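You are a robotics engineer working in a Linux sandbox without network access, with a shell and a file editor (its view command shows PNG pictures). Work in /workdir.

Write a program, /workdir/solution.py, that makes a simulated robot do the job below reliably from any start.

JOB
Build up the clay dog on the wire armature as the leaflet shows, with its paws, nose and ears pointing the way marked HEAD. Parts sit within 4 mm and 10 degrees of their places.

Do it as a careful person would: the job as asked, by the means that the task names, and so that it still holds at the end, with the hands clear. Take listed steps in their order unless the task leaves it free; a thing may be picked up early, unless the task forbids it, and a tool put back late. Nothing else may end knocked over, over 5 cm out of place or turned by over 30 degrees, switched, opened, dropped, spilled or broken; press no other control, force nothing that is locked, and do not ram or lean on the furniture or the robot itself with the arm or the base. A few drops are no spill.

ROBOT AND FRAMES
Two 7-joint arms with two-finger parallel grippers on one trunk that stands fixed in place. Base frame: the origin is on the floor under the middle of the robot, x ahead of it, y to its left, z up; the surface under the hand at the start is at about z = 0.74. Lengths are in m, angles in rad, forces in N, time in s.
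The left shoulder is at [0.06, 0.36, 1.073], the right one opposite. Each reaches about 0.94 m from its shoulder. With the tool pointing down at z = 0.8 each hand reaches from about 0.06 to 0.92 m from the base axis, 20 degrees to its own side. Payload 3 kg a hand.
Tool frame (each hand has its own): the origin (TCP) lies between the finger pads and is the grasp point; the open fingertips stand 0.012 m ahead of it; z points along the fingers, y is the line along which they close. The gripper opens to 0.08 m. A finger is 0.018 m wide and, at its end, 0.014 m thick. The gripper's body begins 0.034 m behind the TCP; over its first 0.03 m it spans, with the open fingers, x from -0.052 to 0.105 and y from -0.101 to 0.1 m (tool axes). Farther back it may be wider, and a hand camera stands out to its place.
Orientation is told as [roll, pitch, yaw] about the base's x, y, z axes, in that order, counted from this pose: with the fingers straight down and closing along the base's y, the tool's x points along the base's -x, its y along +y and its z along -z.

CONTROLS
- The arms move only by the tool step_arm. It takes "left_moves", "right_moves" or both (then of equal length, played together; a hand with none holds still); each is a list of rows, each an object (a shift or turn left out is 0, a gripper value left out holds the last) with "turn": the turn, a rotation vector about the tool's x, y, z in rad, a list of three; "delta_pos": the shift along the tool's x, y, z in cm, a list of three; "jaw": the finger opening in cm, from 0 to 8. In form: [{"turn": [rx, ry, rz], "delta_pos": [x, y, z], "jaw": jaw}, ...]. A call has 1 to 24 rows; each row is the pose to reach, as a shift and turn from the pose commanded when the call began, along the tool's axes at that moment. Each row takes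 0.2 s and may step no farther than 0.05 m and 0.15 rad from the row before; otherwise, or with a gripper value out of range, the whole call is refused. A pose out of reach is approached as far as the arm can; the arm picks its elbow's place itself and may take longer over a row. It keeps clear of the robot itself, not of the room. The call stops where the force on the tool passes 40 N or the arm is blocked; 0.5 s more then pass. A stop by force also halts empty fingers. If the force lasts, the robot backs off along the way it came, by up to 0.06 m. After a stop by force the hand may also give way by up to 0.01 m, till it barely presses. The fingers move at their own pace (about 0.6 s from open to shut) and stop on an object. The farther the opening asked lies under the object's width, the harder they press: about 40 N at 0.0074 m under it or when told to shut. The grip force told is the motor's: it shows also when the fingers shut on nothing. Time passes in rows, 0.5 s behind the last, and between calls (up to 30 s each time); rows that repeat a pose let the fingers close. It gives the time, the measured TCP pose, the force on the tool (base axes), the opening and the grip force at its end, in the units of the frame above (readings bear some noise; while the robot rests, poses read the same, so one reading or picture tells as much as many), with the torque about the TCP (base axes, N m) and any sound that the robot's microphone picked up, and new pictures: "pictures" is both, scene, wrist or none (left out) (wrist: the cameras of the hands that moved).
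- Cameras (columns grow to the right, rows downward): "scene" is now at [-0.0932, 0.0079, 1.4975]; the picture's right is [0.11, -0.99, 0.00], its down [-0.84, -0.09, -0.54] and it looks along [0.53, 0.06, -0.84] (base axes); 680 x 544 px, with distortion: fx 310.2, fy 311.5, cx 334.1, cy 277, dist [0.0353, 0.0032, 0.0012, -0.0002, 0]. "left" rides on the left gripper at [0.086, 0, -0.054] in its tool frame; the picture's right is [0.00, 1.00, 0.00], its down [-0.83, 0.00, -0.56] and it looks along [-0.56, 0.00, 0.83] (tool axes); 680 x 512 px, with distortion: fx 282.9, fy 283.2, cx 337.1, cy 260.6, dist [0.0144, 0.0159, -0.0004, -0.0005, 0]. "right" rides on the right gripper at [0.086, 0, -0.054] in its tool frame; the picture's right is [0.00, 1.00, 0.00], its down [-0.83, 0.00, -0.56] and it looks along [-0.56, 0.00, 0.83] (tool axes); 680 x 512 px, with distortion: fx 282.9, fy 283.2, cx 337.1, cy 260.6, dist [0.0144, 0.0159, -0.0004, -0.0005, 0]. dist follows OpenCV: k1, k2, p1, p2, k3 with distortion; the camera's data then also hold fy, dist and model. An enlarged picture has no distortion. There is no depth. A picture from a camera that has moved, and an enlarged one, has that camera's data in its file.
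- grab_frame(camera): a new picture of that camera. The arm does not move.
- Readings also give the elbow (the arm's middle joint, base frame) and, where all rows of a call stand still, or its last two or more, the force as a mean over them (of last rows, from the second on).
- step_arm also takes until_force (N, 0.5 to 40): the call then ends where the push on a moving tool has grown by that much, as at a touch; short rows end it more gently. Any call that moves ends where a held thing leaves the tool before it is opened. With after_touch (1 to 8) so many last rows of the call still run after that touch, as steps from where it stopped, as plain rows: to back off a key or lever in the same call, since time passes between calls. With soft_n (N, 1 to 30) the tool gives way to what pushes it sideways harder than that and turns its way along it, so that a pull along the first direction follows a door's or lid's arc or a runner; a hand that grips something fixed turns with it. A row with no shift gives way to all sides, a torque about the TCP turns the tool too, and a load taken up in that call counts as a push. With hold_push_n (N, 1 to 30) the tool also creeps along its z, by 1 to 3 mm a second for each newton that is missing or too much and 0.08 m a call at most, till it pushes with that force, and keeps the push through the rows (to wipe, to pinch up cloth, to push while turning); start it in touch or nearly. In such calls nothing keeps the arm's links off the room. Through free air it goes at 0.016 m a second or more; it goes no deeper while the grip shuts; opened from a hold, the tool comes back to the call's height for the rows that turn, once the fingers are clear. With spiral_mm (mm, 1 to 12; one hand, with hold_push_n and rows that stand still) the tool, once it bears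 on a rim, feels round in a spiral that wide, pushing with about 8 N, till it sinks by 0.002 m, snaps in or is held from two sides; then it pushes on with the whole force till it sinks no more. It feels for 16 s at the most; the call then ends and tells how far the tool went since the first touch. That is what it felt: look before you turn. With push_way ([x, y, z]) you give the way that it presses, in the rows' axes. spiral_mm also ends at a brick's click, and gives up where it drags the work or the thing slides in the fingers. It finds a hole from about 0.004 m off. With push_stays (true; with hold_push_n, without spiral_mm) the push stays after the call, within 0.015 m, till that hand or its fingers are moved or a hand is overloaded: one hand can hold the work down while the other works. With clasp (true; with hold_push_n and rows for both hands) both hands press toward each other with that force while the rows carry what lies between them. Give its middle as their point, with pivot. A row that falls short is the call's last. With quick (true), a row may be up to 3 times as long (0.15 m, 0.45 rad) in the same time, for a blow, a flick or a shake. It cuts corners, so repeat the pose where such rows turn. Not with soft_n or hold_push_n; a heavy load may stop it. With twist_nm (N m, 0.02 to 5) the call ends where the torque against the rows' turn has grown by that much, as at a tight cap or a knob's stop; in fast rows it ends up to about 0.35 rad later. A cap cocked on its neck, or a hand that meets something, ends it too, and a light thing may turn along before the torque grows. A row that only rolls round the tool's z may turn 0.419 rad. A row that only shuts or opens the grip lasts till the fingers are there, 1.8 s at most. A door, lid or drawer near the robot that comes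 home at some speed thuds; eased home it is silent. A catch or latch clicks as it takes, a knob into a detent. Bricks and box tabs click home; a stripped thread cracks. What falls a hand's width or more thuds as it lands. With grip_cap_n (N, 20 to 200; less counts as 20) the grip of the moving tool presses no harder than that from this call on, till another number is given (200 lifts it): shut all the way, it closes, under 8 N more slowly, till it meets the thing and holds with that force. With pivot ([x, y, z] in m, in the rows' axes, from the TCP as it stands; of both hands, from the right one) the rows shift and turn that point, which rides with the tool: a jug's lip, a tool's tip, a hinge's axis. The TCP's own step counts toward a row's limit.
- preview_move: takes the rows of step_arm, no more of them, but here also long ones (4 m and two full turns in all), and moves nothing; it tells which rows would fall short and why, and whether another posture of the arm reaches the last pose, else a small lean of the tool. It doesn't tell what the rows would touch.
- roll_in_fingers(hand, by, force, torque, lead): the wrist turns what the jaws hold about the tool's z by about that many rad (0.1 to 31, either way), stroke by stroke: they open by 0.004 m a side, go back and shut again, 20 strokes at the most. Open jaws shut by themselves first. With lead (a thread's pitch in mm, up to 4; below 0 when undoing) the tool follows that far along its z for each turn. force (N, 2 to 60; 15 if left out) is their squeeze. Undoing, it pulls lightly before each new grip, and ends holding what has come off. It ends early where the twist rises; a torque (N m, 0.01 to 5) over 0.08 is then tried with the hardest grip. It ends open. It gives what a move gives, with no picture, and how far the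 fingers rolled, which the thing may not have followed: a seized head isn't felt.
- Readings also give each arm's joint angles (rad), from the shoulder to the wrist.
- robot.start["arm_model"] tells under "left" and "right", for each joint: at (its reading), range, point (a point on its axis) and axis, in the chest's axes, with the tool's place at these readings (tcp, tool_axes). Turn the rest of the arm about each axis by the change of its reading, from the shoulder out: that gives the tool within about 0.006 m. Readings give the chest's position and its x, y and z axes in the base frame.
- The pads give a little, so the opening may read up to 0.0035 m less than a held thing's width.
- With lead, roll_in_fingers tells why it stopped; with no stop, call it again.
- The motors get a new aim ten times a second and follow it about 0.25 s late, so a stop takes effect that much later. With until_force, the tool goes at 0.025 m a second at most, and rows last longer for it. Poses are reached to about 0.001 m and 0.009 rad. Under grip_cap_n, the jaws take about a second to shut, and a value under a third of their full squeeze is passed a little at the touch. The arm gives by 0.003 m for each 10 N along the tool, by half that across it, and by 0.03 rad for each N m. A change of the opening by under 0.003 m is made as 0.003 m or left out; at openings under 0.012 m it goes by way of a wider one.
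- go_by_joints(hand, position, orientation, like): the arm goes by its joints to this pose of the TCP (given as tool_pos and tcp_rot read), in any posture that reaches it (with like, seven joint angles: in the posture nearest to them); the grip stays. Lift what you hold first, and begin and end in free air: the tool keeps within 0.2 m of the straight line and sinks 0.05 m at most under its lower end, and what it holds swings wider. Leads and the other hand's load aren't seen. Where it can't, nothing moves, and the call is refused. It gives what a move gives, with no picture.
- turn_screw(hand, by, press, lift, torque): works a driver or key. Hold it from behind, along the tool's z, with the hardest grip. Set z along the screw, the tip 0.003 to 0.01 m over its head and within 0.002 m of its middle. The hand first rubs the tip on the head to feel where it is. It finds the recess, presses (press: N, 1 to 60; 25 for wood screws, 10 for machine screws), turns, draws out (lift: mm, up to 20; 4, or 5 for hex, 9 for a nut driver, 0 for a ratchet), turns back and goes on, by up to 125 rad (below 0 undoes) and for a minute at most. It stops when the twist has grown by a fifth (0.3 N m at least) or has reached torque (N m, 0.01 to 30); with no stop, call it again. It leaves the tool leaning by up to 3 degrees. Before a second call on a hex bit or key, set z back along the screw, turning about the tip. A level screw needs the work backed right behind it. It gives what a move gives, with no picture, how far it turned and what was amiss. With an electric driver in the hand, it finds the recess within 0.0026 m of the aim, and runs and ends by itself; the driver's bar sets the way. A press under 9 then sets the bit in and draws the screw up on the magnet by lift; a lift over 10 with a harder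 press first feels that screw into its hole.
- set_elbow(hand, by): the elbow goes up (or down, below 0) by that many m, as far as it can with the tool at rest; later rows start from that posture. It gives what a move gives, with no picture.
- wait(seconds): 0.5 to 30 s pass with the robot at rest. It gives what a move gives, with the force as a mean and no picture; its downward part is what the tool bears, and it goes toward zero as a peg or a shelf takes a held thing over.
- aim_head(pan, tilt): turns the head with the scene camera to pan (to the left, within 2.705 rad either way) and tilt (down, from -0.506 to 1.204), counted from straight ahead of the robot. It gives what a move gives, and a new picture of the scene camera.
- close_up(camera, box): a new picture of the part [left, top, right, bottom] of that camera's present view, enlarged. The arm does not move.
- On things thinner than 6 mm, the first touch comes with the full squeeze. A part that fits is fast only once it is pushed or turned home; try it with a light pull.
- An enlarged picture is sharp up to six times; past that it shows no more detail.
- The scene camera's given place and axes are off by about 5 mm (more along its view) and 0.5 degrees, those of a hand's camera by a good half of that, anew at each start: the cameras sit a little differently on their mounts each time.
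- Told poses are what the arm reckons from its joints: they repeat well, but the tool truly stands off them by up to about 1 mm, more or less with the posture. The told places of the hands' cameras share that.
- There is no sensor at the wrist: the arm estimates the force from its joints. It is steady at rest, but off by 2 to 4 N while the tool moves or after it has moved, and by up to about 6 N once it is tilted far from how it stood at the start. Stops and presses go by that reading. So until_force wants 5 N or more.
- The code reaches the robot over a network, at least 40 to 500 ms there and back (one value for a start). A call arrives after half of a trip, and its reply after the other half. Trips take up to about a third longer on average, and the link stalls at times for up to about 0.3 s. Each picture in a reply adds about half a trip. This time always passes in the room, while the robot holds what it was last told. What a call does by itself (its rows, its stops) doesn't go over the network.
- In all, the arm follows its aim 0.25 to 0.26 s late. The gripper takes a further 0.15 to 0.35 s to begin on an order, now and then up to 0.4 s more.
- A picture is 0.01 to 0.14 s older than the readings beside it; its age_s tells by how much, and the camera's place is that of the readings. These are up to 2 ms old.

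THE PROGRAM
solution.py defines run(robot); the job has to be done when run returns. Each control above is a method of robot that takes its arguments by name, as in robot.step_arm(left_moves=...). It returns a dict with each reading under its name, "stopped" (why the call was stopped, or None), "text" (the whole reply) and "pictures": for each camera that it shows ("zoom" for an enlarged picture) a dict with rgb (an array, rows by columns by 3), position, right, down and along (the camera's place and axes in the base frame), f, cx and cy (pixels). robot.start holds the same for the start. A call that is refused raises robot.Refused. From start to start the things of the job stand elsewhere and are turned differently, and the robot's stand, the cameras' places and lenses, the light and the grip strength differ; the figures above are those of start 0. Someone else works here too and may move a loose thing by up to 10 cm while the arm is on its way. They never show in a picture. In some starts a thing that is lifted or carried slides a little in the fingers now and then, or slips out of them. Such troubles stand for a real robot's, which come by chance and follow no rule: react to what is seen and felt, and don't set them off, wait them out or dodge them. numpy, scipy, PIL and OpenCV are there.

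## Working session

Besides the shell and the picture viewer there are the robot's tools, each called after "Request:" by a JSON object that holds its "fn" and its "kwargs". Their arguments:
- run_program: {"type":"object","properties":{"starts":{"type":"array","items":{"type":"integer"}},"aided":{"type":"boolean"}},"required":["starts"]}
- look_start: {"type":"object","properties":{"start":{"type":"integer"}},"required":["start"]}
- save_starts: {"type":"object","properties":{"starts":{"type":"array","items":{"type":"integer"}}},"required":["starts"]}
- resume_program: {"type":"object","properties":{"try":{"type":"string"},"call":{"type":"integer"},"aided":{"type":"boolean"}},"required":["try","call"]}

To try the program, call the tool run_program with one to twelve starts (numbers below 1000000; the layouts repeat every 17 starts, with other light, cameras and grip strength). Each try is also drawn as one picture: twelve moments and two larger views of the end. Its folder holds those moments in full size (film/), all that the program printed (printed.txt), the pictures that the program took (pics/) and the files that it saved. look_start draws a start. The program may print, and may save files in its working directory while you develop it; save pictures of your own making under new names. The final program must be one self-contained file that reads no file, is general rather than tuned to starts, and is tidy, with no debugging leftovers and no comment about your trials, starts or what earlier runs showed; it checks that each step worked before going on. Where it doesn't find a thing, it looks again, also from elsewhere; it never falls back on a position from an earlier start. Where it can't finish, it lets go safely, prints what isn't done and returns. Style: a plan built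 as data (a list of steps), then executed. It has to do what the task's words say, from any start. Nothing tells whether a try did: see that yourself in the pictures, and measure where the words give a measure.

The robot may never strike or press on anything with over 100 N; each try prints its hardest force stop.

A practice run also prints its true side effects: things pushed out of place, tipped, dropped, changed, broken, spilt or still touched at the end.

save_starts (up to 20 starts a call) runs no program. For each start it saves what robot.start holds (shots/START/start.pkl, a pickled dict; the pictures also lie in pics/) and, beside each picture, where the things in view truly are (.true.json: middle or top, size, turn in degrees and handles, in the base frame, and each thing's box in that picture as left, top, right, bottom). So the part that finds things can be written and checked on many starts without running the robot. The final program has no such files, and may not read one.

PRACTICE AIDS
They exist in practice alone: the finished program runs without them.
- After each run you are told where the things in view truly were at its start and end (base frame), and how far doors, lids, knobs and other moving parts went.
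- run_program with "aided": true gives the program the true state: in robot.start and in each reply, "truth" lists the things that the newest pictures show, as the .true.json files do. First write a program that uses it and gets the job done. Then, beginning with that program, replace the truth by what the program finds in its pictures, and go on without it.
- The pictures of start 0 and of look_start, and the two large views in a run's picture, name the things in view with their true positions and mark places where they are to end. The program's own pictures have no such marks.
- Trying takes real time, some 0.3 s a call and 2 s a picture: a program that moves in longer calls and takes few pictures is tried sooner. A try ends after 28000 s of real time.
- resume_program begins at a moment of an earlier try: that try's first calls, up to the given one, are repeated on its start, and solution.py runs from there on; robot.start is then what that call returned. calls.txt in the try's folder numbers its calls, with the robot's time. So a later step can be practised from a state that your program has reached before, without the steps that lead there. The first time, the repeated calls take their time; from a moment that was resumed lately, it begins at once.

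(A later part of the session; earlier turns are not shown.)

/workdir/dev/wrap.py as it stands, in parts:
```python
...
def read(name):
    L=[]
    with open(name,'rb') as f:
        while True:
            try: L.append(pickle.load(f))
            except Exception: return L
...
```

View /workdir/v/a.png

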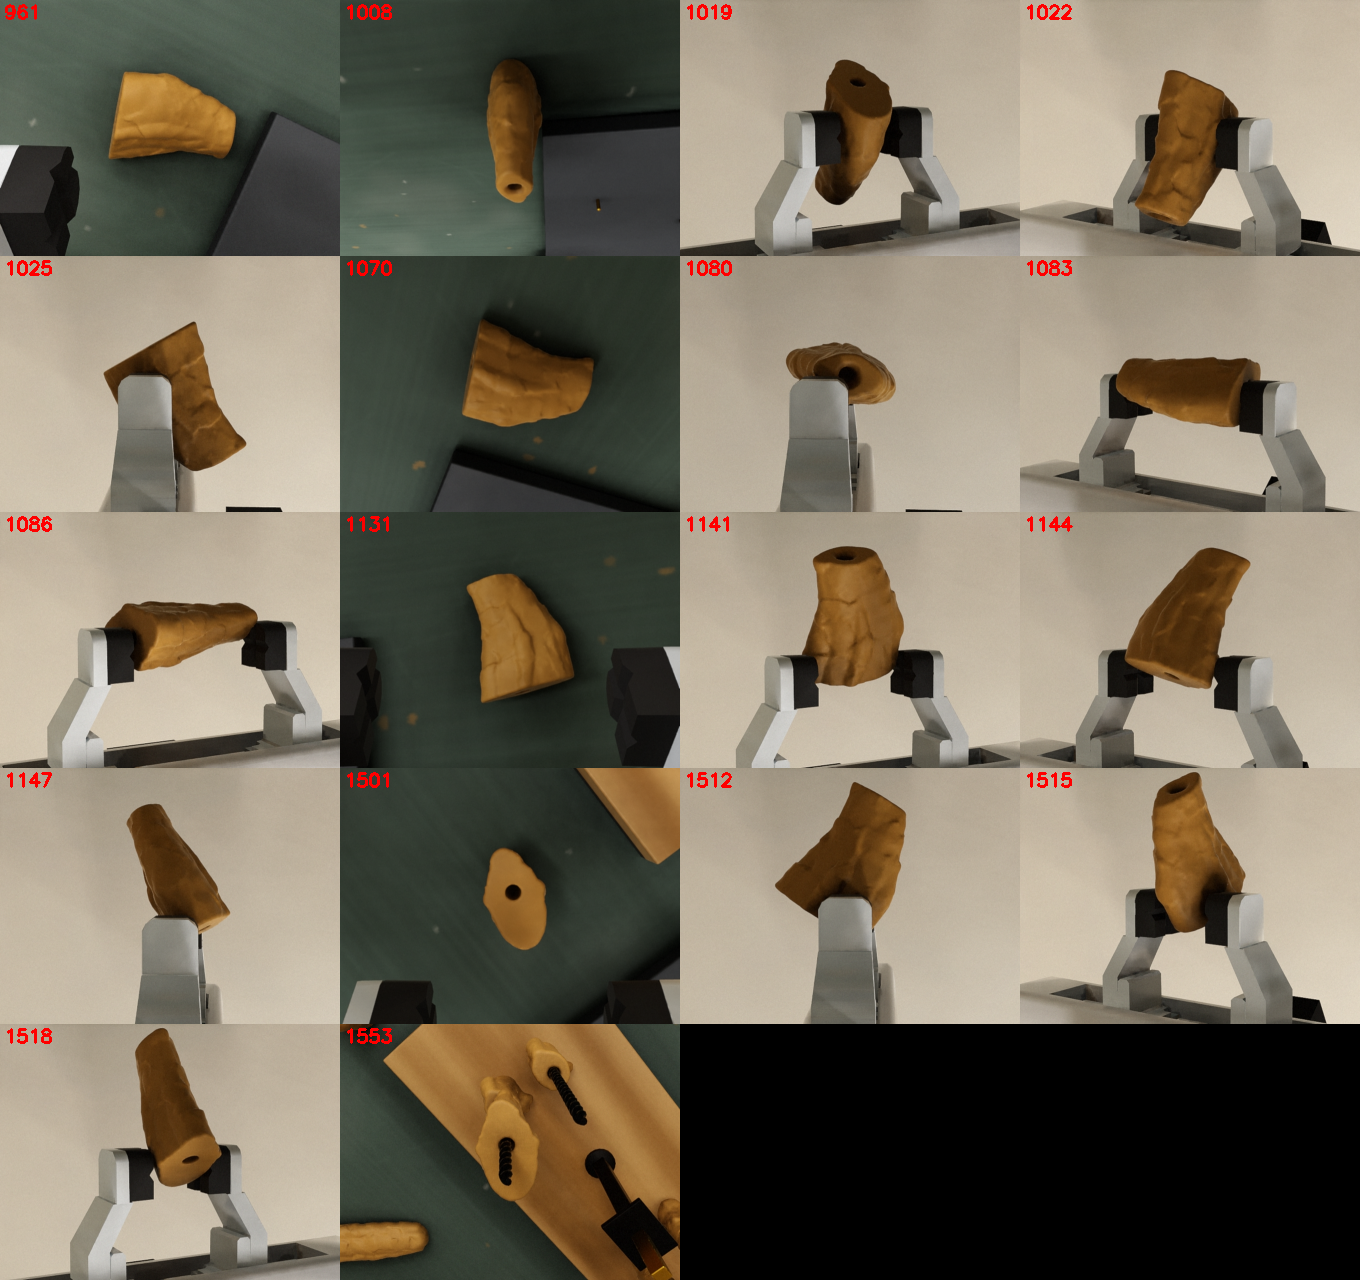

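```bash
cd /workdir; python3 - <<'E'
import glob,re,numpy as np
rows=[]
for f in sorted(glob.glob('runs/01[5678]_start*/log.txt')):
    mv=None
    L=open(f).read().split('\n')
    for k,l in enumerate(L):
        if ' move ' in l: mv=l
        m=re.search(r'measure (.*) (left|right) \[(.*)\] ([-\d.]+)',l)
        if m and mv:
            v=np.array(eval(m[3])); rows.append((np.linalg.norm(v[3:]),np.linalg.norm(v[:3]),f[5:17],l.split()[0],m[1],v,m[4],re.sub(r'\(.*?\) ','',mv.split(' move ')[1])[:110],next((x.split('PRINT')[1][:60] for x in L[k+1:k+7] if 'PRINT Try' in x and not any('ATTEMPT' in y for y in L[k+1:L.index(x)])),'')))
print(len(rows)); d=np.array([r[0] for r in rows]); print(np.percentile(d,[50,90,95,98]))
for r in sorted(rows,key=lambda r:-r[0])[:32]: print('%.1f %.0f'%r[:2],r[2][:3]+r[2][9:],r[3],r[5].tolist(),r[6],r[7],r[8])
E
grep -h -B5 "left the tool" runs/01[5678]*/log.txt | grep -E " move |left the tool" | cut -c1-170
```

```text
643
[1.23693169 2.16794834 2.65781649 4.5314856 ]
11.5 14 015124 287 [-11.6, -6.7, 2.5, 5.2, -10.2, -1.1] 0.91 front paw stage 7.0 l w17 | up  0 tilt-15 roll-15 az -20 c0.0 drop0 | up  0 tilt-15 roll-15 az 160 c0.0 drop0 
9.4 17 016147 845 [-9.0, -6.9, 12.0, 7.4, -5.8, 0.2] 0.85 thigh seat 8.5 r w38 | up 79 tilt+48 roll +1 az 101 c0.0 drop0 | up  0 tilt-30 roll-15 az 165 c0.0 drop0 
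9.3 17 017155 566 [7.6, -0.8, 15.1, 1.6, 8.8, -2.7] 0.97 upper foreleg stage 10.2 l w24 | up 86 tilt+38 roll+14 az -31 c0.0 drop0 | up 88 tilt+36 roll+15 az -76 c0.2 d 
8.9 20 017155 627 [6.6, 8.4, 16.6, -4.9, 7.3, -1.2] 0.95 upper foreleg seat 13.5 r w24 | up 85 tilt+51 roll-14 az 104 c0.0 drop0 | up  0 tilt-30 roll+15 az 135 c3.7 dr 
8.3 12 015122 1303 [2.4, -11.3, -1.6, -0.8, 1.2, -8.2] 0.85 back strip seat 3.6 r w25 | up  8 tilt -6 roll +5 az 166 c0.0 drop0 | up  0 tilt +0 roll +0 az  90 c0.0 drop0 
7.9 18 018172 688 [7.0, 1.4, 16.1, -0.3, 7.7, -1.7] 0.97 upper foreleg stage 10.3 l w24 | up 86 tilt+38 roll+14 az -32 c0.0 drop0 | up 88 tilt+36 roll+15 az -76 c0.2 d  Trying again, as the upper foreleg sits badly in the finger
6.5 32 018172 809 [1.8, 4.4, -31.8, -2.7, 2.5, 5.3] 0.96 upper foreleg seat 8.5 l w23 | up 83 tilt+38 roll +0 az -78 c0.0 drop0 | up  0 tilt-45 roll +0 az-150 c0.0 dro 
6.1 28 018172 748 [1.2, 3.3, -28.2, -3.7, 4.1, 2.5] 0.92 upper foreleg stage 6.9 r w26 | up 83 tilt+22 roll -1 az -33 c0.0 drop0 | up 83 tilt+22 roll +0 az 102 c0.0 dr 
5.5 3 018185 1120 [0.3, 0.4, 3.0, 0.8, -0.3, -5.4] 0.77 breast seat 3.6 r w50 | up  0 tilt-15 roll +0 az 165 c0.0 drop0 | up  0 tilt-15 roll +0 az  90 c0.0 drop0 
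5.0 8 015124 801 [2.2, 7.2, -3.6, -4.9, 0.7, -0.3] 0.93 thigh seat 7.0 l w41 | up 82 tilt-22 roll +4 az   5 c0.0 drop0 | up  0 tilt+60 roll +0 az-173 c0.0 drop0 
4.6 5 018185 1378 [-1.0, -3.5, -3.8, 2.2, 0.7, -4.0] 0.88 neck seat 1.2 l w33 | up  0 tilt+15 roll -0 az -14 c0.0 drop0 | up  0 tilt+15 roll +0 az -90 c0.0 drop0  Trying again, as the left hand did not get there: out of re
4.6 8 015122 1258 [-3.8, 2.3, 6.2, -0.3, 0.1, -4.6] 0.91 back strip seat 4.3 r w28 | up  1 tilt -0 roll +1 az -12 c0.0 drop0 | up  0 tilt +0 roll +0 az -83 c0.0 drop0  Trying again, as the back strip sits badly in the fingers.
4.6 4 018178 1201 [0.8, 1.3, -3.2, -1.3, 0.3, -4.4] 0.96 tail seat 1.0 r w11 | up  0 tilt +0 roll +0 az  96 c0.0 drop0 | up  0 tilt +0 roll +0 az  98 c0.0 drop0 
4.5 2 017166 1154 [-1.1, 0.4, -1.5, 0.1, 0.4, -4.5] 0.78 breast seat 4.3 r w62 | up  0 tilt +0 roll +0 az  29 c0.0 drop0 | up  0 tilt +0 roll +0 az-180 c0.0 drop0 
4.4 1 016136 375 [0.7, 0.2, 0.9, -0.6, 3.5, 2.6] 0.84 hind paw seat 4.8 l w25 | up  0 tilt+45 roll -0 az -69 c0.0 drop0 | up  0 tilt+45 roll +0 az  -8 c0.7 drop3 
3.9 8 017169 768 [2.1, 5.8, 5.0, -0.6, -0.4, 3.8] 0.9 thigh stage 17.9 l w33 | up 79 tilt +9 roll -6 az -78 c2.2 drop0 | up 80 tilt+10 roll -3 az -78 c0.0 drop0 
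3.9 6 017160 550 [-0.6, 4.1, -4.5, -3.6, 0.5, -1.3] 0.88 hind paw stage 7.8 r w25 | up 90 tilt+44 roll -5 az  34 c0.0 drop0 | up  0 tilt-45 roll+15 az 135 c0.0 drop0 
3.8 5 016144 1231 [-4.7, 1.9, -0.4, -1.3, -3.5, 0.8] 0.76 head stage 3.9 r w30 | up 95 tilt+14 roll -6 az  76 c0.0 drop0 | up 95 tilt+11 roll -6 az  30 c0.0 drop0 
3.4 4 015122 1366 [1.1, 1.1, -4.1, 0.6, 0.5, -3.3] 0.94 tail seat 1.0 r w11 | up  0 tilt -0 roll -0 az -16 c0.0 drop0 | up  0 tilt +0 roll +0 az  97 c0.0 drop0 
3.2 3 017166 1412 [2.7, 0.2, -2.1, -0.2, 3.2, 0.5] 0.91 neck seat 5.3 l w35 | up 94 tilt+48 roll -7 az  34 c0.0 drop0 | up  0 tilt-45 roll+15 az-178 c0.0 drop0 
3.2 25 018185 781 [-3.7, -0.1, 24.9, 0.8, -1.6, 2.6] 0.96 upper foreleg seat 10.0 r w22 | up 85 tilt-25 roll+10 az-108 c0.0 drop0 | up  0 tilt+60 roll +0 az 150 c0.0 dr 
3.1 7 015122 999 [-0.6, -0.4, -7.4, -2.1, 2.3, -0.3] 0.94 thigh seat 4.6 r w28 | up  0 tilt+15 roll +0 az 126 c0.0 drop0 | up  0 tilt+15 roll +0 az  45 c0.0 drop0 
3.1 1 017166 1476 [0.4, 1.2, -0.2, -3.1, 0.3, 0.2] 0.79 head seat 1.2 l w36 | up  0 tilt+15 roll +0 az  13 c0.0 drop0 | up  0 tilt+15 roll +0 az -87 c0.0 drop0 
3.0 5 018182 1244 [3.9, 0.2, 3.1, 1.9, 1.7, -1.6] 0.89 head seat 2.4 l w40 | up 23 tilt +8 roll +1 az   1 c0.0 drop0 | up  0 tilt-15 roll +0 az -51 c0.0 drop0 
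3.0 3 016136 776 [-0.3, 3.2, 1.2, -2.6, -0.0, -1.5] 0.96 thigh seat 4.3 l w41 | up  0 tilt+15 roll +0 az-141 c0.0 drop0 | up  0 tilt+15 roll +0 az 180 c0.0 drop0 
2.9 6 016141 1306 [1.7, 5.4, 1.1, -2.2, 0.9, -1.7] 0.89 ribcage seat 5.6 r w46 | up 85 tilt+55 roll +0 az -16 c0.0 drop0 | up  0 tilt-30 roll +0 az  90 c0.1 drop0 
2.8 3 018174 437 [-2.3, 0.3, -1.6, -0.2, -2.4, -1.5] 0.93 hind paw seat 8.7 l w17 | up  0 tilt+30 roll+15 az-100 c0.0 drop0 | up  0 tilt+30 roll+15 az-120 c0.0 drop0 
2.7 3 016144 584 [0.1, -3.0, 0.2, 2.2, 1.5, 0.6] 0.97 upper foreleg seat 4.1 l w31 | up  0 tilt +0 roll +0 az-104 c0.0 drop0 | up  0 tilt +0 roll +0 az 180 c2.1 dro 
2.7 17 018170 2507 [-3.4, -0.2, 16.5, -0.5, -2.2, 1.5] 0.97 ear seat 21.0 r w15 | up100 tilt+55 roll +6 az -95 c0.0 drop0 | up  0 tilt-45 roll +0 az -14 c2.8 drop2  Trying again, as the ear sits badly in the fingers.
2.7 2 018182 554 [0.1, 1.4, -0.8, -1.5, -0.4, -2.2] 0.96 upper foreleg seat 3.5 l w31 | up  0 tilt +0 roll -0 az-143 c0.0 drop0 | up  0 tilt +0 roll +0 az   0 c1.4 dro 
2.7 5 016136 1388 [2.8, 1.1, -3.4, -1.9, 0.8, -1.7] 0.87 head seat 1.5 r w36 | up 15 tilt +1 roll -4 az  21 c0.0 drop0 | up  0 tilt+15 roll +0 az  88 c0.0 drop0 
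2.7 3 015131 1088 [-0.1, -2.9, -1.3, 2.3, 0.3, -1.3] 0.94 ribcage seat 1.3 r w48 | up  1 tilt -1 roll -0 az  55 c0.0 drop0 | up  0 tilt +0 roll +0 az  90 c0.0 drop0 
1418 2560s c133 move neck seat 6.1 l w37 | (0.589 0.394) up 95 tilt+50 roll +0 az  99 c0.0 drop0 | (0.499 0.062) up  0 tilt-45 roll +0 az-173 c0.0 drop0
1436 2598s c133   STOP go_by_joints stopped (left hand): the held thing left the tool; the commanded pose is now the measured one THUD
1439 2602s c133 PRINT Trying again, as the left arm was stopped on its way: stopped (left hand): the held thing left the tool; the commanded pose is now the measured one.
1601 2820s c149 move neck stage 6.5 l w38 | (0.389 -0.007) up 95 tilt+50 roll +2 az-139 c0.0 drop0 | (0.357 0.418) up  0 tilt-45 roll +0 az-137 c0.0 drop0
1619 2869s c149   STOP go_by_joints stopped (left hand): the held thing left the tool; the commanded pose is now the measured one THUD
1622 2873s c149 PRINT Trying again, as the left arm was stopped on its way: stopped (left hand): the held thing left the tool; the commanded pose is now the measured one.
465 778s c54 move hind paw seat 5.3 r w25 | (0.395 -0.009) up  0 tilt+45 roll +0 az  70 c0.0 drop0 | (0.564 -0.119) up  0 tilt+45 roll +0 az   7 c0.5 drop2
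479 807s c54   STOP go_by_joints stopped (right hand): the held thing left the tool; the commanded pose is now the measured one THUD
482 811s c54 PRINT Trying again, as the right arm was stopped on its way: stopped (right hand): the held thing left the tool; the commanded pose is now the measured one.
1018 1712s c97 move thigh stage 10.9 l w16 | (0.780 -0.141) up179 tilt-30 roll -1 az  -1 c0.0 drop0 | (0.390 0.229) up180 tilt-30 roll +0 az 179 c0.0 drop0
1026 1739s c97   STOP step_arm stopped in row 3 (left hand): the held thing left the tool; the commanded pose is now the measured one 
948 1744s c69   STOP step_arm stopped in row 1 (left hand): the held thing left the tool; the commanded pose is now the measured one 
952 1750s c69 PRINT Trying again, as the left hand did not get there: stopped in row 1 (left hand): the held thing left the tool; the commanded pose is now the measured o
821 1417s c104 move rump seat 1.6 r w56 | (0.618 -0.067) up  1 tilt +0 roll -1 az-177 c0.0 drop0 | (0.500 -0.069) up  0 tilt +0 roll +0 az 180 c0.0 drop0
830 1439s c104   STOP step_arm stopped in row 3 (right hand): the held thing left the tool; the commanded pose is now the measured one 
1020 1799s c144 move breast seat 4.7 l w47 | (0.768 0.162) up  0 tilt-15 roll +0 az -27 c0.0 drop0 | (0.650 0.105) up  0 tilt-15 roll +0 az -90 c0.0 drop0
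1046 1856s c144   STOP step_arm stopped in row 1 (left hand): the held thing left the tool; the commanded pose is now the measured one 
273 433s c75 move front paw stage 1.0 l w16 | (0.719 0.223) up  0 tilt -0 roll +0 az  19 c0.0 drop0 | (0.606 0.244) up  0 tilt +0 roll +0 az-161 c0.0 drop0
282 461s c75   STOP step_arm stopped in row 4 (left hand): the held thing left the tool; the commanded pose is now the measured one 
```

```bash
cd /workdir && ls && cmp solution.py dev/clean.py && echo same && wc -l solution.py && ls src dev | head -120
```

```text
dev
dev.txt
pics
runs
shots
solution.py
src
src_015
src_018
src_021
start0
v
same
1894 solution.py
dev:
__pycache__
b1.py
b2.py
b3.py
ba.py
ba2.py
build.py
c1.py
clean.py
clean_021.py
d1.py
d2.py
d3.py
d4.py
d5.py
d6.py
d7.py
d8.py
d9.py
dog.py
e1.py
e2.py
ed.py
final.py
fit2.py
fit3.py
fitmodel.py
g1.py
g2.py
g3.py
g4.py
h1.py
h2.py
h3.py
h4.py
h5.py
i1.py
i2.py
i3.py
lib.py
lint.py
m1.py
m2.py
mod
mon.sh
n1.py
off.py
p1.py
p2.py
p3.py
p4.py
p5.py
p6.py
p7.py
phys.py
r1.py
rec.py
rp.py
scan.py
ses
shape.py
split.py
t1.py
t10.py
t11.py
t12.py
t13.py
t14.py
t15.py
t2.py
t3.py
t4.py
t5.py
t6.py
t7.py
t8.py
t9.py
v1.py
v10.py
v11.py
v2.py
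v3.py
v4.py
v5.py
v6.py
v7.py
v7.sh
v8.py
v9.py
vis.py
w1.py
w2.py
w3.py
w4.py
wrap.py

src:
a_head.py
c_shape.py
d_picture.py
e_armature.py
e_fit.py
f_scene.py
k_plan.py
m_robot.py
p_build.py
z_dev.py
```

```bash
cd /workdir && sed -n 1,420p solution.py
```

```text
"""Builds the clay dog on its wire armature.

The hand cameras map the table, find the armature and tell each clay part by its outline. For each
step of PLAN a grip is sought that is free both where the part lies and at its seat; if there is
none, the part is first set down in a better way. The other hand's camera then measures how the part
sits in the fingers, the part is lowered onto its wire or peg, and its place is checked in pictures.

Lengths are in metres and angles in radians, unless noted. The armature's frame lies in the middle
of the board's top, with x toward HEAD. A part's frame lies between its holes on its underside, with
the armature's axes once the part is in place.
"""
from collections import namedtuple
from contextlib import contextmanager, suppress
from functools import cached_property, lru_cache, partial
from itertools import product

import cv2
import numpy as np
from scipy import ndimage
from scipy.spatial import ConvexHull, cKDTree
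from scipy.spatial.transform import Rotation

# The leaflet. Seats and the top of the wire or peg are in mm in the armature's frame; "on" names the
# part whose pegs carry this one. A part that "spins" may be put on any way round and turned afterwards.
Step = namedtuple("Step", "part seats peg_top on spins", defaults=[None, False])
PLAN = [
    Step("front paw", [(55, 14.5, 0), (55, -14.5, 0)], 139),
    Step("hind paw", [(-68, 14.5, 0), (-68, -14.5, 0)], 139),
    Step("upper foreleg", [(55, 14.5, 51.8), (55, -14.5, 51.8)], 139),
    Step("thigh", [(-68, 14.5, 54.1), (-68, -14.5, 54.1)], 139),
    Step("rump", [(-68, 0, 104.2)], 139),
    Step("breast", [(55, 0, 100.5)], 139),
    Step("ribcage", [(2, 0, 94.3)], 124),
    Step("back strip", [(-13.8, 0.5, 152.4)], 160, "ribcage"),
    Step("tail", [(-79.6, 0, 151.8)], 165.5, "rump"),
    Step("neck", [(63, 0, 152.3)], 172, "breast"),
    Step("head", [(74, 0, 196.4)], 212, "neck", spins=True),
    Step("ear", [(70.7, 10.5, 225.6), (70.7, -10.5, 225.6)], 234.2, "head", spins=True),
]

# Moves are sought with ever more leeway: the highest cost, the height above its seat from which a part
# may slide down by itself, and how often it may be set down on the table first.
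LEEWAYS = [(9, 0.02, 1), (14, 0.02, 3), (24, 0.06, 3)]

# The workplace.
TABLE, MAT_TOP, BOARD_TOP, TALLEST = 0.740, 0.752, 0.768, 1.05
LEAFLET_WIDTH, LEAFLET_LEAN = 0.42, 0.29
PLINTH = np.array([0.22, 0.08, 0.03])
AREA = np.array([[0.14, -0.62], [0.98, 0.62]])
BOARD = np.array([[0.125, 0.055, 0], [-0.125, 0.055, 0], [-0.125, -0.055, 0], [0.125, -0.055, 0]])
WIRES = np.array([[0.055, 0.0145, 0], [0.055, -0.0145, 0], [-0.068, 0.0145, 0], [-0.068, -0.0145, 0]])
WIRE_TOP = 0.139
POST = np.array([0.002, 0, 0])
POST_BLOCKS = [(0.004, 0.004, 0, 0.091), (0.013, 0.01, 0.091, 0.094), (0.003, 0.003, 0.094, 0.124)]
TRAVEL = 1.19                           # height of the tool for long moves and for most pictures
PARK_AT = np.array([0.36, 0.62, TRAVEL])
SHOW_AT = np.array([0.5, 0.27, 1.17])   # where the left hand shows a part to the right one's camera

# The robot. The hand is a set of boxes in the tool frame: low corner, high corner, and the finger
# (-1 or 1) that the box moves with.
SIDE = {"left": 1, "right": -1}
OTHER = {"left": "right", "right": "left"}
HAND = [
    ((-0.009, 0, -0.008), (0.009, 0.015, 0.012), 1),
    ((-0.009, -0.015, -0.008), (0.009, 0, 0.012), -1),
    ((-0.0105, 0.003, -0.034), (0.0105, 0.027, -0.008), 1),
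    ((-0.0105, -0.027, -0.034), (0.0105, -0.003, -0.008), -1),
    ((-0.021, -0.102, -0.06), (0.021, 0.102, -0.033), 0),
    ((-0.032, -0.104, -0.125), (0.032, 0.104, -0.06), 0),
    ((-0.052, -0.016, -0.078), (-0.03, 0.016, -0.042), 0),
    ((0.068, -0.014, -0.081), (0.106, 0.014, -0.046), 0),
    ((0.02, -0.006, -0.095), (0.08, 0.006, -0.072), 0),
    ((-0.048, -0.088, -0.16), (0.048, 0.088, -0.1), 0),
]
POINTING_DOWN = np.diag([-1.0, 1.0, -1.0])
CAMERA_AT = np.array([0.0865, 0, -0.054])
CAMERA_AXES = np.array([[0, 1, 0], [-0.8271, 0, -0.5622], [-0.5622, 0, 0.8271]]).T
FULL_OPEN = 0.08
GRIP_FORCE = 25
UP = np.array([0.0, 0.0, 1.0])


# ---------------------------------------------------------------------------------------- geometry

def pose(rotation=np.eye(3), position=np.zeros(3)):
    rotation, position = np.asarray(rotation), np.asarray(position)
    result = np.zeros(np.broadcast_shapes(rotation.shape[:-2], position.shape[:-1]) + (4, 4))
    result[..., :3, :3], result[..., :3, 3], result[..., 3, 3] = rotation, position, 1
    return result


def inverse(frame):
    back = np.swapaxes(frame[..., :3, :3], -1, -2)
    return pose(back, -(back @ frame[..., :3, 3:])[..., 0])


def apply(frame, points):
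    if frame.ndim == 2:
        return points @ frame[:3, :3].T + frame[:3, 3]
    return points @ np.swapaxes(frame[:, :3, :3], 1, 2) + frame[:, None, :3, 3]


def turn(vector):
    return Rotation.from_rotvec(vector).as_matrix()


def turn_z(angle):
    return turn(np.multiply.outer(angle, UP))


def turn_vector(rotation):
    return Rotation.from_matrix(rotation).as_rotvec()


def heading(frame):
    return np.arctan2(frame[1, 0] - frame[0, 1], frame[0, 0] + frame[1, 1])


def raised(frame, height):
    return pose(position=np.multiply.outer(height, UP)) @ frame


def unit(vectors):
    return vectors / (np.linalg.norm(vectors, axis=-1, keepdims=True) + 1e-15)


def circle(count):
    angles = 2 * np.pi * np.arange(count) / count
    return np.c_[np.cos(angles), np.sin(angles)]


def sphere(count):
    """Directions spread evenly, the first one straight up."""
    heights, angles = np.linspace(1, -1, count), 2.39996 * np.arange(count)
    return np.c_[np.sqrt(1 - heights ** 2)[:, None] * np.c_[np.cos(angles), np.sin(angles)], heights]


def righting(ways):
    """The least rotations that make these directions point up."""
    axes = unit(np.cross(ways, UP) + [1e-9, 0, 0])
    return turn(axes * np.arccos(np.clip(ways[..., 2:], -1, 1)))


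def grid(*axes):
    return np.stack(np.meshgrid(*axes, indexing="ij"), -1)


def disc(radius):
    steps = np.arange(-int(radius), int(radius) + 1)
    return (np.linalg.norm(grid(steps, steps), axis=2) <= radius).astype(np.uint8)


def thinned(points, spacing):
    """Indices of one point in each cube of that size."""
    return np.unique(np.floor(points / spacing).astype(int) @ [1 << 40, 1 << 20, 1], return_index=True)[1]


def facing(azimuth, tilt=0.0):
    """Tool axes with the camera looking toward the azimuth and the fingers tilted that way."""
    return turn_z(azimuth) @ turn([0, -tilt, 0]) @ POINTING_DOWN


def between(start, goal, step, angle=0.13):
    """Evenly spaced poses on the straight way from start to goal, the goal included."""
    spin, shift = turn_vector(start[:3, :3].T @ goal[:3, :3]), goal[:3, 3] - start[:3, 3]
    count = int(max(np.linalg.norm(shift) / step, np.linalg.norm(spin) / angle)) + 1
    shares = np.arange(1, count + 1)[:, None] / count
    return pose(start[:3, :3] @ turn(shares * spin), start[:3, 3] + shares * shift)


def hand_boxes(opening):
    return np.array([[low, high] + np.array([0, side * opening / 2, 0]) for low, high, side in HAND])


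def hidden(points, eye, tool, opening, margin=0.0015):
    """Which of the points a hand hides from the eye."""
    boxes, local = hand_boxes(opening), apply(inverse(tool), points)
    way = apply(inverse(tool), eye) - local + 1e-12
    first, second = (boxes[:, None, 0] - margin - local) / way, (boxes[:, None, 1] + margin - local) / way
    enter, leave = np.minimum(first, second).max(2), np.maximum(first, second).min(2)
    return ((enter < leave) & (leave > 0) & (enter < 1)).any(0)


class Arm:
    """The kinematics of one arm, for many postures at once."""

    REST = np.array([0, 0, 0, 2.2, 0, 1.0, -0.8])
    WEIGHT = np.array([0.3, 0.1, 1, 0.05, 1, 0.3, 0.1])

    def __init__(self, start, hand):
        model, self.side = start["arm_model"][hand], SIDE[hand]
        chest = pose(np.transpose(start["chest axes"]), start["chest position"])
        self.zero, (self.low, self.high) = np.array(model["at"]), np.transpose(model["range"])
        self.points = apply(chest, np.array(model["point"]))
        self.axes = unit(np.array(model["axis"]) @ chest[:3, :3].T)
        self.cross = np.cross(np.eye(3), self.axes[:, None])
        self.tool = chest @ pose(turn(turn_vector(np.transpose(model["tool_axes"]))), model["tcp"])

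    def forward(self, joints):
        """The tool's poses, and a point on each joint's axis with that axis."""
        angles = (joints - self.zero)[..., None, None]
        turns = np.eye(3) + np.sin(angles) * self.cross + (1 - np.cos(angles)) * (self.cross @ self.cross)
        rotation, shift, points, axes = np.eye(3)[None], np.zeros((len(joints), 3)), [], []
        for joint in range(7):
            points.append(rotation @ self.points[joint] + shift)
            rotation = rotation @ turns[:, joint]
            axes.append(rotation @ self.axes[joint])
            shift = points[-1] - rotation @ self.points[joint]
        return pose(rotation, shift) @ self.tool, np.stack(points, 1), np.stack(axes, 1)

    def strain(self, joints):
        """How awkward postures are (far from rest, near a limit, wrist straight), and the gradient."""
        over = np.maximum(joints - self.high + 0.45, 0) - np.maximum(self.low + 0.45 - joints, 0)
        over[:, 5] -= np.maximum(0.5 - joints[:, 5], 0)
        away = joints - self.REST
        return (self.WEIGHT * away ** 2 + 20 * over ** 2).sum(1), self.WEIGHT * away + 20 * over

    def solve(self, goals, joints, rounds=50, ease=0.25):
        """Postures that reach the goals, sought from the given ones, and their strain (inf: not reached)."""
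        for left in range(rounds, 0, -1):
            tool, points, axes = self.forward(joints)
            spin = turn_vector(goals[:, :3, :3] @ np.swapaxes(tool[:, :3, :3], 1, 2))
            error = np.hstack([goals[:, :3, 3] - tool[:, :3, 3], 0.3 * spin])[..., None]
            rates = np.concatenate([np.cross(axes, tool[:, None, :3, 3] - points), 0.3 * axes], 2)
            jacobian = np.swapaxes(rates, 1, 2)
            wish = -np.clip(self.strain(joints)[1] * ease * (left > 8), -0.15, 0.15)[..., None]
            rest = np.linalg.solve(jacobian @ rates + 2e-4 * np.eye(6), error - jacobian @ wish)
            change = (wish + rates @ rest)[..., 0]
            change *= np.minimum(1, 0.4 / (np.abs(change).max(1, keepdims=True) + 1e-9))
            joints = np.clip(joints + change, self.low + 0.06, self.high - 0.06)
        return joints, np.where(np.linalg.norm(error, axis=(1, 2)) < 1e-3, self.strain(joints)[0], np.inf)

    def best(self, goals):
        """The easiest posture for each goal, and its strain."""
        seeds = self.REST + np.outer([-1.8, 0, 1.8], np.eye(7)[6])
        joints, strain = self.solve(np.repeat(goals, 3, 0), np.tile(seeds, (len(goals), 1)))
        pick = 3 * np.arange(len(goals)) + strain.reshape(-1, 3).argmin(1)
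        return joints[pick], strain[pick]

    def balls(self, joints):
        """Centres and radii of balls that enclose the wrist and the forearm, which bulges inward."""
        tool, points, axes = self.forward(joints)
        wrist, flange, up = points[:, 5], points[:, 6], -tool[:, :3, 2]
        back, inward = self.side * axes[:, 4], -self.side * axes[:, 5]
        centres = [flange + 0.05 * up, flange + 0.12 * up, wrist, wrist + 0.075 * inward,
                   wrist + 0.08 * (back + inward), wrist + 0.16 * back + 0.05 * inward, wrist + 0.24 * back,
                   wrist + 0.32 * back]
        return np.stack(centres, 1), np.array([0.06, 0.06, 0.07, 0.075, 0.07, 0.08, 0.085, 0.085])

    @cached_property
    def parked(self):
        return self.best(pose(facing(0), [PARK_AT * [1, self.side, 1]]))[0][0]

    def cramped(self, joints):
        """Whether postures bring the hand or the forearm near a pedestal or near the other, parked arm."""
        def with_hand(postures):
            (centres, radii), tool = self.balls(postures), self.forward(postures)[0]
            hand = apply(tool, np.array([[0, -0.05, -0.08], [0, 0.05, -0.08], [0.06, 0, -0.06], [0, 0, -0.02]]))
            return np.hstack([centres, hand]), np.r_[radii, [0.07] * 4]
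        (centres, radii), (parked, sizes) = with_hand(joints), with_hand(self.parked[None])
        pedestal = self.points[0] + np.outer([-0.24, -0.12, 0], UP)
        others = np.vstack([pedestal, np.vstack([pedestal, parked[0]]) * [1, -1, 1]])
        sizes = np.r_[[0.085] * 3, [0.12] * 3, sizes + 0.02]
        return (np.linalg.norm(centres[:, :, None] - others, axis=3) < radii[:, None] + sizes).any((1, 2))

    def above(self, goals):
        """Poses at travel height over the goals, drawn in or out to where the arm reaches well."""
        tops = raised(goals, TRAVEL - goals[:, 2, 3] + 0.1 * np.maximum(goals[:, 2, 2] + 0.47, 0))
        out = tops[:, :2, 3] - 0.2 * tops[:, :2, 2] - self.points[0, :2]
        radius = np.linalg.norm(out, axis=1, keepdims=True)
        tops[:, :2, 3] += out * (np.clip(radius, 0.36, 0.64) / radius - 1)
        return tops


# ------------------------------------------------------------------------------------------ shapes

# The parts, each a stack of convex slices along an axis, with pegs (x, y, bottom, top, radius in mm,
# and sides). A row holds a slice's level and how far it reaches in 24 directions, in 0.1 mm.
MODELS = {
    "front paw": ("z", [], """
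           0 167 173 167 156 134 104  67  74  76  78  78  76  73  73  68  64  62  67  70 106 135 154 164 162
          20 181 183 180 170 149 118  79  84  88  90  90  91  92  88  79  74  76  76  83 118 146 164 170 182
          41 178 180 175 169 150 122  85  90  93  95  95  98  99  93  84  82  84  83  87 121 146 161 167 179
          82 153 149 139 126 110  86  74  82  85  85  85  86  86  82  78  80  83  81  74  89 113 129 139 151
         102 129 127 117  99  77  66  69  75  76  75  73  73  74  72  70  73  76  79  77  70  71  96 115 126
         123  66  70  69  65  66  69  68  71  70  69  66  66  65  66  63  68  72  73  69  69  65  62  68  69
         143  67  72  73  68  68  72  71  69  67  67  65  68  65  67  65  67  66  66  67  69  71  67  72  72
         246  77  81  84  85  85  84  83  86  85  86  87  97 100  96  86  80  79  76  76  76  79  80  79  77
         287  74  79  80  79  79  79  79  83  81  77  74  80  82  80  77  78  78  77  76  76  74  74  76  75
         348  81  79  73  70  72  71  75  78  75  72  69  66  67  70  70  72  74  76  76  78  77  74  74  78
         430  86  84  76  74  76  72  77  80  77  78  80  82  84  80  75  75  77  78  76  72  72  74  77  82
         492  91  87  78  74  80  83  85  86  81  75  75  77  83  85  81  79  77  77  78  76  80  83  84  88
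         512  89  87  79  76  81  82  83  84  80  76  74  72  75  79  78  76  74  76  76  71  75  80  80  85"""),
    "hind paw": ("z", [], """
           0 158 148 150 147 134 112  81  52  65  68  71  74  75  77  72  65  66  61  63  99 125 143 152 162
          20 173 171 163 162 148 125  93  68  80  82  84  88  89  90  86  79  77  74  82 119 145 161 169 176
          41 169 169 161 158 143 118  88  77  87  89  92  96  97  92  89  85  86  84  86 121 144 157 163 171
          82 146 145 134 121 105  86  73  77  80  83  86  87  86  84  84  85  87  81  73  87 108 121 128 142
         102 120 116 106  95  78  65  71  74  75  78  80  82  82  81  81  81  80  76  69  66  76  93 104 116
         123  72  75  72  72  69  68  72  76  80  83  82  83  87  88  85  80  75  72  66  68  70  73  73  75
         184  64  64  66  68  71  74  75  73  77  83  88  92  96  93  90  86  77  77  77  77  76  75  73  70
         246  67  72  75  74  72  67  67  74  83  94 102 107 108 102  93  85  74  68  67  67  64  66  67  67
         328  69  70  70  71  73  74  75  81  92 103 117 127 128 125 115 104  97  83  68  71  70  68  66  67
         410  77  71  66  63  63  69  78  91 110 138 157 170 171 167 152 126 102  88  69  68  73  78  78  79
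         451  74  69  65  66  67  70  76  86 106 137 156 166 169 165 150 129 102  82  75  73  74  75  76  76
         492  75  73  71  70  72  74  78  83  93 119 139 151 155 150 135 115  92  78  73  70  73  76  78  77
         533  78  78  76  74  73  75  77  83  88  96 113 122 126 124 113  98  94  85  77  75  78  83  82  79"""),
    "upper foreleg": ("z", [], """
           0  95  93  86  78  74  76  72  74  70  75  80  83  84  88  85  83  81  78  70  72  74  77  82  90
          21 102 100  94  85  78  79  78  78  75  79  83  88  93  95  91  86  84  82  75  74  80  82  87  97
         103 110 104  98  91  88  88  86  83  79  86  89  93  96  97  94  88  82  84  82  82  86  98 107 112
         145 116 113 107  96  94  88  90  90  86  90  92  97 100 100  95  89  86  94  96  92  89 103 110 115
         227 124 121 115 105  95  97 103 102  98 100 105 110 113 113 111 107  98 104 107 103  92 105 116 123
         310 128 126 121 110  96 107 114 113 111 117 132 144 149 148 137 120 113 110 113 108  97 114 123 129
         351 133 131 124 113 101 112 115 111 114 137 151 159 164 162 149 127 120 113 116 110  99 112 124 133
         434 142 139 130 117 104 107 109 109 118 132 153 167 171 168 164 148 123 112 113 107 107 114 129 139
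         475 142 141 135 119 107 103 107 111 115 128 146 159 166 165 156 137 116 113 109 108 113 116 130 139"""),
    "thigh": ("z", [], """
           0 115 111 100  87  74  77  74  71  72  91 104 110 112 107  98  82  69  67  71  73  81  96 105 114
          21 128 124 115 102  82  78  78  75  75  90 102 108 111 107  99  84  74  72  73  79  89 105 116 127
         103 170 166 154 134 114  92  74  74  78  81  88  91  94  92  87  76  72  72  74  86 110 135 153 165
         144 180 176 162 142 123 101  82  78  80  85  91  92  92  90  86  77  75  75  81  94 121 142 160 175
         185 207 200 179 158 137 106  93  82  81  84  89  91  91  88  84  77  79  81  90 101 131 156 183 202
         226 218 211 191 167 144 113 103  87  75  87  95 100 100  97  91  82  72  86 102 112 142 167 195 213
         308 247 244 228 198 158 133 125 109  86  98 112 117 119 117 112 102  84  97 114 124 152 191 220 239
         390 242 235 218 187 148 125 121 109 108 124 139 144 148 143 133 118  95 107 120 127 149 190 218 238
         431 238 232 214 187 160 133 125 116 108 127 145 153 156 152 142 124  98  99 112 121 155 189 214 234
         493 229 225 210 185 156 125 115 108 110 133 152 164 169 165 154 134 105 107 115 116 148 179 206 224"""),
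    "rump": ("z", [(-11.6, 0.0, 45.4, 61.0, 1.3, 8)], """
           0 247 277 288 288 273 248 253 241 219 232 229 211 187 217 233 233 217 231 245 243 272 286 291 278
          54 284 284 283 284 272 254 255 238 232 249 249 232 210 236 245 247 235 241 254 251 272 288 285 282
          90 281 294 288 280 275 255 255 238 239 258 259 243 221 247 258 257 240 246 258 253 272 282 292 296
         145 277 301 304 287 267 249 250 234 253 271 270 251 232 255 271 269 249 234 251 250 266 297 308 303
         181 273 303 314 304 273 244 247 233 253 273 274 257 263 257 269 269 252 232 243 237 275 306 317 305
         253 268 302 318 312 284 241 246 233 248 264 262 276 286 276 262 261 243 237 247 241 285 312 318 302
         326 261 297 313 308 281 236 241 231 221 238 260 276 282 275 257 242 215 225 237 233 278 305 311 297
         362 258 292 305 298 271 225 222 203 222 229 247 268 270 262 249 232 204 217 223 224 270 298 305 291
         398 255 285 295 286 257 210 209 193 216 224 228 247 254 250 243 220 212 190 202 206 253 283 293 284
         434 254 279 285 272 241 193 193 180 170 204 224 237 245 237 226 199 190 174 182 185 234 267 281 277
         471 250 264 260 239 201 150 145 130 153 184 202 212 219 212 202 178 153 138 149 150 202 239 261 264"""),
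    "breast": ("z", [(8.0, 0.0, 49.1, 71.2, 2.8, 4)], """
           0 153 153 187 213 239 251 252 237 236 276 297 297 278 299 301 282 244 239 251 246 232 216 186 142
          18 219 223 234 230 228 248 251 238 264 299 314 307 280 308 315 301 267 242 255 250 228 235 225 200
          37 268 269 252 253 237 256 258 242 276 308 319 308 276 310 322 312 282 245 259 255 242 262 264 248
          55 303 295 268 263 245 261 263 247 285 314 323 309 274 311 326 319 291 250 263 261 248 266 266 290
          92 323 312 280 274 249 258 262 258 304 329 332 312 271 314 335 333 309 264 250 260 253 276 279 312
         183 355 342 307 291 279 247 259 281 323 342 338 312 264 312 338 342 322 281 255 254 282 292 321 348
         275 372 360 334 290 280 252 245 276 316 335 331 304 257 305 333 339 322 283 253 254 275 288 335 363
         330 361 350 324 279 269 242 223 277 315 333 327 300 252 300 328 334 317 278 236 246 261 283 329 352
         385 351 346 319 271 248 230 241 251 291 312 311 290 248 291 314 316 297 257 212 226 248 275 320 343
         458 325 318 290 263 243 206 218 215 256 282 289 276 244 274 289 285 262 221 218 214 242 262 297 317
         513 310 306 281 244 219 197 161 169 214 246 260 257 237 258 265 255 227 183 187 187 222 242 276 299"""),
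    "ribcage": ("z", [(2.2, 0.4, 54.3, 65.1, 1.3, 8), (-33.7, 0.8, 54.3, 65.3, 1.3, 8)], """
           0 222 228 218 196 160 134 102 125 140 163 172 179 181 178 170 159 144 120  98 119 158 193 215 223
          41 227 249 254 244 216 174 136 148 163 188 201 211 214 210 197 178 160 132 131 179 220 246 256 248
         102 233 270 288 286 266 227 187 195 209 262 298 327 333 322 288 248 211 177 186 232 269 288 287 267
         143 238 278 301 303 285 247 200 211 252 305 349 383 391 383 349 301 249 193 202 247 283 300 297 273
         184 241 285 312 317 301 265 216 220 287 354 397 413 401 409 390 344 275 207 215 266 301 316 309 281
         245 246 294 323 329 313 278 239 251 332 391 423 426 405 426 419 383 321 241 234 278 314 328 320 290
         286 249 299 328 336 321 285 239 264 345 402 432 433 409 432 428 394 334 260 236 280 315 330 322 292
         368 254 303 332 338 321 283 229 273 356 415 445 445 415 443 440 408 347 261 223 276 315 333 328 301
         429 260 305 329 331 310 268 215 270 354 415 447 449 420 447 444 410 349 262 212 270 311 330 327 302
         510 265 300 315 308 280 234 177 236 326 394 435 446 427 447 436 396 329 261 176 236 276 304 312 299
         572 270 291 292 273 236 183 117 223 313 381 424 438 429 439 418 369 295 214 118 182 233 271 290 290"""),
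    "back strip": ("x", [], """
        -538  25  27  28  32  35  34  32  38  42  43  41  40  37  31  24  15  10   5   0   1   7  12  17  21
        -518  66  71  72  76  82  83  79  76  73  73  69  66  64  60  52  40  28  15   0  10  25  39  49  57
        -498 102 105 101  94  97  99  94  93  95  94  91  89  86  80  69  54  38  20   0  20  42  62  79  91
        -477 101 108 108 102 104 109 106 105 103 108 110 112 107 100  87  69  49  25   0  19  43  64  81  92
        -295 122 130 137 137 128 120 130 137 135 144 144 138 126 110  90  73  52  27   0  19  46  70  91 106
         -92 134 149 157 160 152 143 144 144 148 157 156 150 135 116  94  76  53  26  -2  22  48  71  89 111
           9 132 150 157 159 149 140 147 144 148 153 148 143 128 109  89  72  50  25  -2  23  51  75  94 111
         191 131 144 147 147 145 146 146 149 143 153 153 142 135 118  94  73  48  23  -4  23  48  70  90 114
         394 119 129 132 132 122 127 123 121 114 125 127 125 115 100  86  66  41  19  -5  21  45  66  86 101
         475 101 108 110 108 110 113 109 106  98 107 109 112 107  99  86  67  44  20  -6  18  40  60  77  88
         495  91  93  96 102 108 111 107 107 101  99 104 105  99  91  76  57  34  15  -5  13  34  53  71  84
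         536  34  42  46  53  57  64  66  63  57  58  55  48  38  31  23  14   4  -2  -9   0   9  18  25  31"""),
    "tail": ("z", [], """
           0  78  77  79  76  73  75  77  77  81  79  77  77  75  76  76  77  79  79  79  79  79  79  80  78
          61  74  73  77  78  76  79  81  80  78  82  83  89  94  94  88  81  78  79  83  83  81  79  73  72
         141  60  61  61  65  67  71  78  85  85  82  93 101 102 100  91  83  81  81  75  69  63  62  63  61
         182  53  55  57  60  60  69  75  78  78  91 108 117 120 118 108  92  82  79  73  65  58  57  54  53
         242  35  36  35  38  48  58  64  70  85 108 123 130 130 124 114 101  87  75  61  48  39  35  33  34
         283   8   8  18  27  34  39  54  70  87 108 126 136 136 128 115  99  85  71  54  42  29  20  12   9
         343 -14 -12  -6   5  17  34  53  72  91 108 123 134 138 134 122 105  88  71  58  42  24   7  -7 -15
         384 -31 -29 -22  -9   6  25  46  69  94 115 131 143 146 141 128 110  92  71  52  34  15  -1 -17 -27
         424 -44 -40 -33 -17   0  19  42  64  85 107 126 139 144 141 130 114  95  73  51  25   3 -14 -30 -40
         485 -48 -43 -35 -21  -4  15  39  60  82  99 115 122 124 120 112  98  81  60  38  15  -7 -23 -36 -45
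         586 -37 -35 -30 -20  -9   3  20  35  51  62  70  73  76  75  69  58  47  33  18   3  -9 -20 -30 -35"""),
    "neck": ("z", [(10.9, 0.0, 41.3, 59.6, 2.8, 4)], """
           0 225 217 194 203 198 185 171 172 197 208 205 195 182 193 201 200 192 171 168 186 204 207 197 218
          79 233 227 206 205 202 189 168 168 185 190 191 184 169 172 183 187 184 169 167 192 206 206 205 226
         158 232 226 205 211 210 194 166 156 170 173 170 160 143 156 171 174 173 161 158 185 201 204 201 224
         237 235 226 202 202 202 188 162 148 159 159 148 134 123 129 147 155 158 150 158 184 197 200 205 228
         297 249 241 217 200 199 184 161 136 140 136 129 115 104 116 131 138 140 139 163 187 199 202 220 243
         336 259 251 225 199 193 182 162 136 139 132 120 105  97 101 114 122 129 133 161 184 194 206 230 253
         376 265 258 233 205 190 173 154 130 127 115 104  91  88  96  97 108 120 130 160 183 193 213 233 258
         435 276 269 244 218 189 166 146 117 108  91  77  64  61  61  76  93 104 120 154 177 189 214 247 271"""),
    "head": ("x", [(-3.2, 10.5, 26.1, 37.6, 1.3, 8), (-3.4, -10.5, 26.1, 37.6, 1.3, 8)], """
        -177  20  49  74 109 137 156 164 160 146 123  99  72  49  23  -5 -28 -46 -54 -59 -56 -49 -38 -25 -10
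        -157  88 119 146 175 194 214 221 212 204 182 159 130  95  64  34  11  -6  -7  -7  -7  -6   6  23  51
        -116 130 160 206 239 255 254 267 267 259 233 209 172 133 100  83  68  48  25   0  24  46  65  80 100
         -96 149 218 273 308 323 316 287 317 326 312 277 223 154 118  94  76  54  27   0  27  52  77  97 110
         -55 178 246 299 330 340 326 290 317 330 320 288 237 175 134 115  93  64  32  -1  32  63  92 114 129
         -14 174 242 294 326 335 322 288 321 334 325 294 242 175 146 123  99  68  33   0  33  65  94 119 138
          27 174 209 265 303 321 317 292 318 323 305 267 211 172 162 141 111  73  35   0  33  68 103 136 161
          47 184 196 231 254 286 298 290 297 290 264 236 201 181 164 139 111  76  36  -1  32  70 106 136 166
         149 146 190 239 272 286 282 282 278 278 265 234 187 157 138 109  78  42  12  -1  18  35  70 102 129
         190 120 170 220 254 276 279 263 267 266 247 213 163 123  87  64  37  20  11   0   9  17  36  61  85
         252 109 145 172 204 230 241 236 237 223 195 170 137 109  77  54  31  22  11   0  11  22  31  45  71
         354  94 117 145 165 180 198 202 194 183 174 154 123 100  74  50  28  20  11   1  10  19  26  49  74
         435  84 110 135 156 173 186 191 188 184 166 139 114  89  65  40  19  -3 -16 -20 -14   1  19  41  65
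         476  56  88 119 146 173 188 190 189 175 149 120  89  59  32   5 -18 -37 -53 -60 -56 -44 -27  -3  26
         517  24  64 100 129 153 168 171 168 153 128  98  62  21 -21 -57 -88 -110 -124 -130 -124 -108 -85 -51 -14"""),
    "ear": ("z", [], """
           0  65  66  68  70  69  68  71  72  74  75  75  73  72  71  74  73  72  68  68  68  68  67  66  66
          22  72  75  74  76  77  75  76  76  77  77  76  74  74  73  77  79  78  74  72  70  69  69  71  70
          67  67  77  80  79  74  71  74  74  73  73  74  76  77  75  72  72  72  72  72  71  70  71  72  68
         112  55  52  59  62  60  68  71  69  70  73  76  80  81  78  73  67  63  61  65  68  69  68  67  63
         156  48  38  45  48  48  52  57  60  64  67  72  76  76  74  70  66  61  59  60  63  61  59  59  56
```

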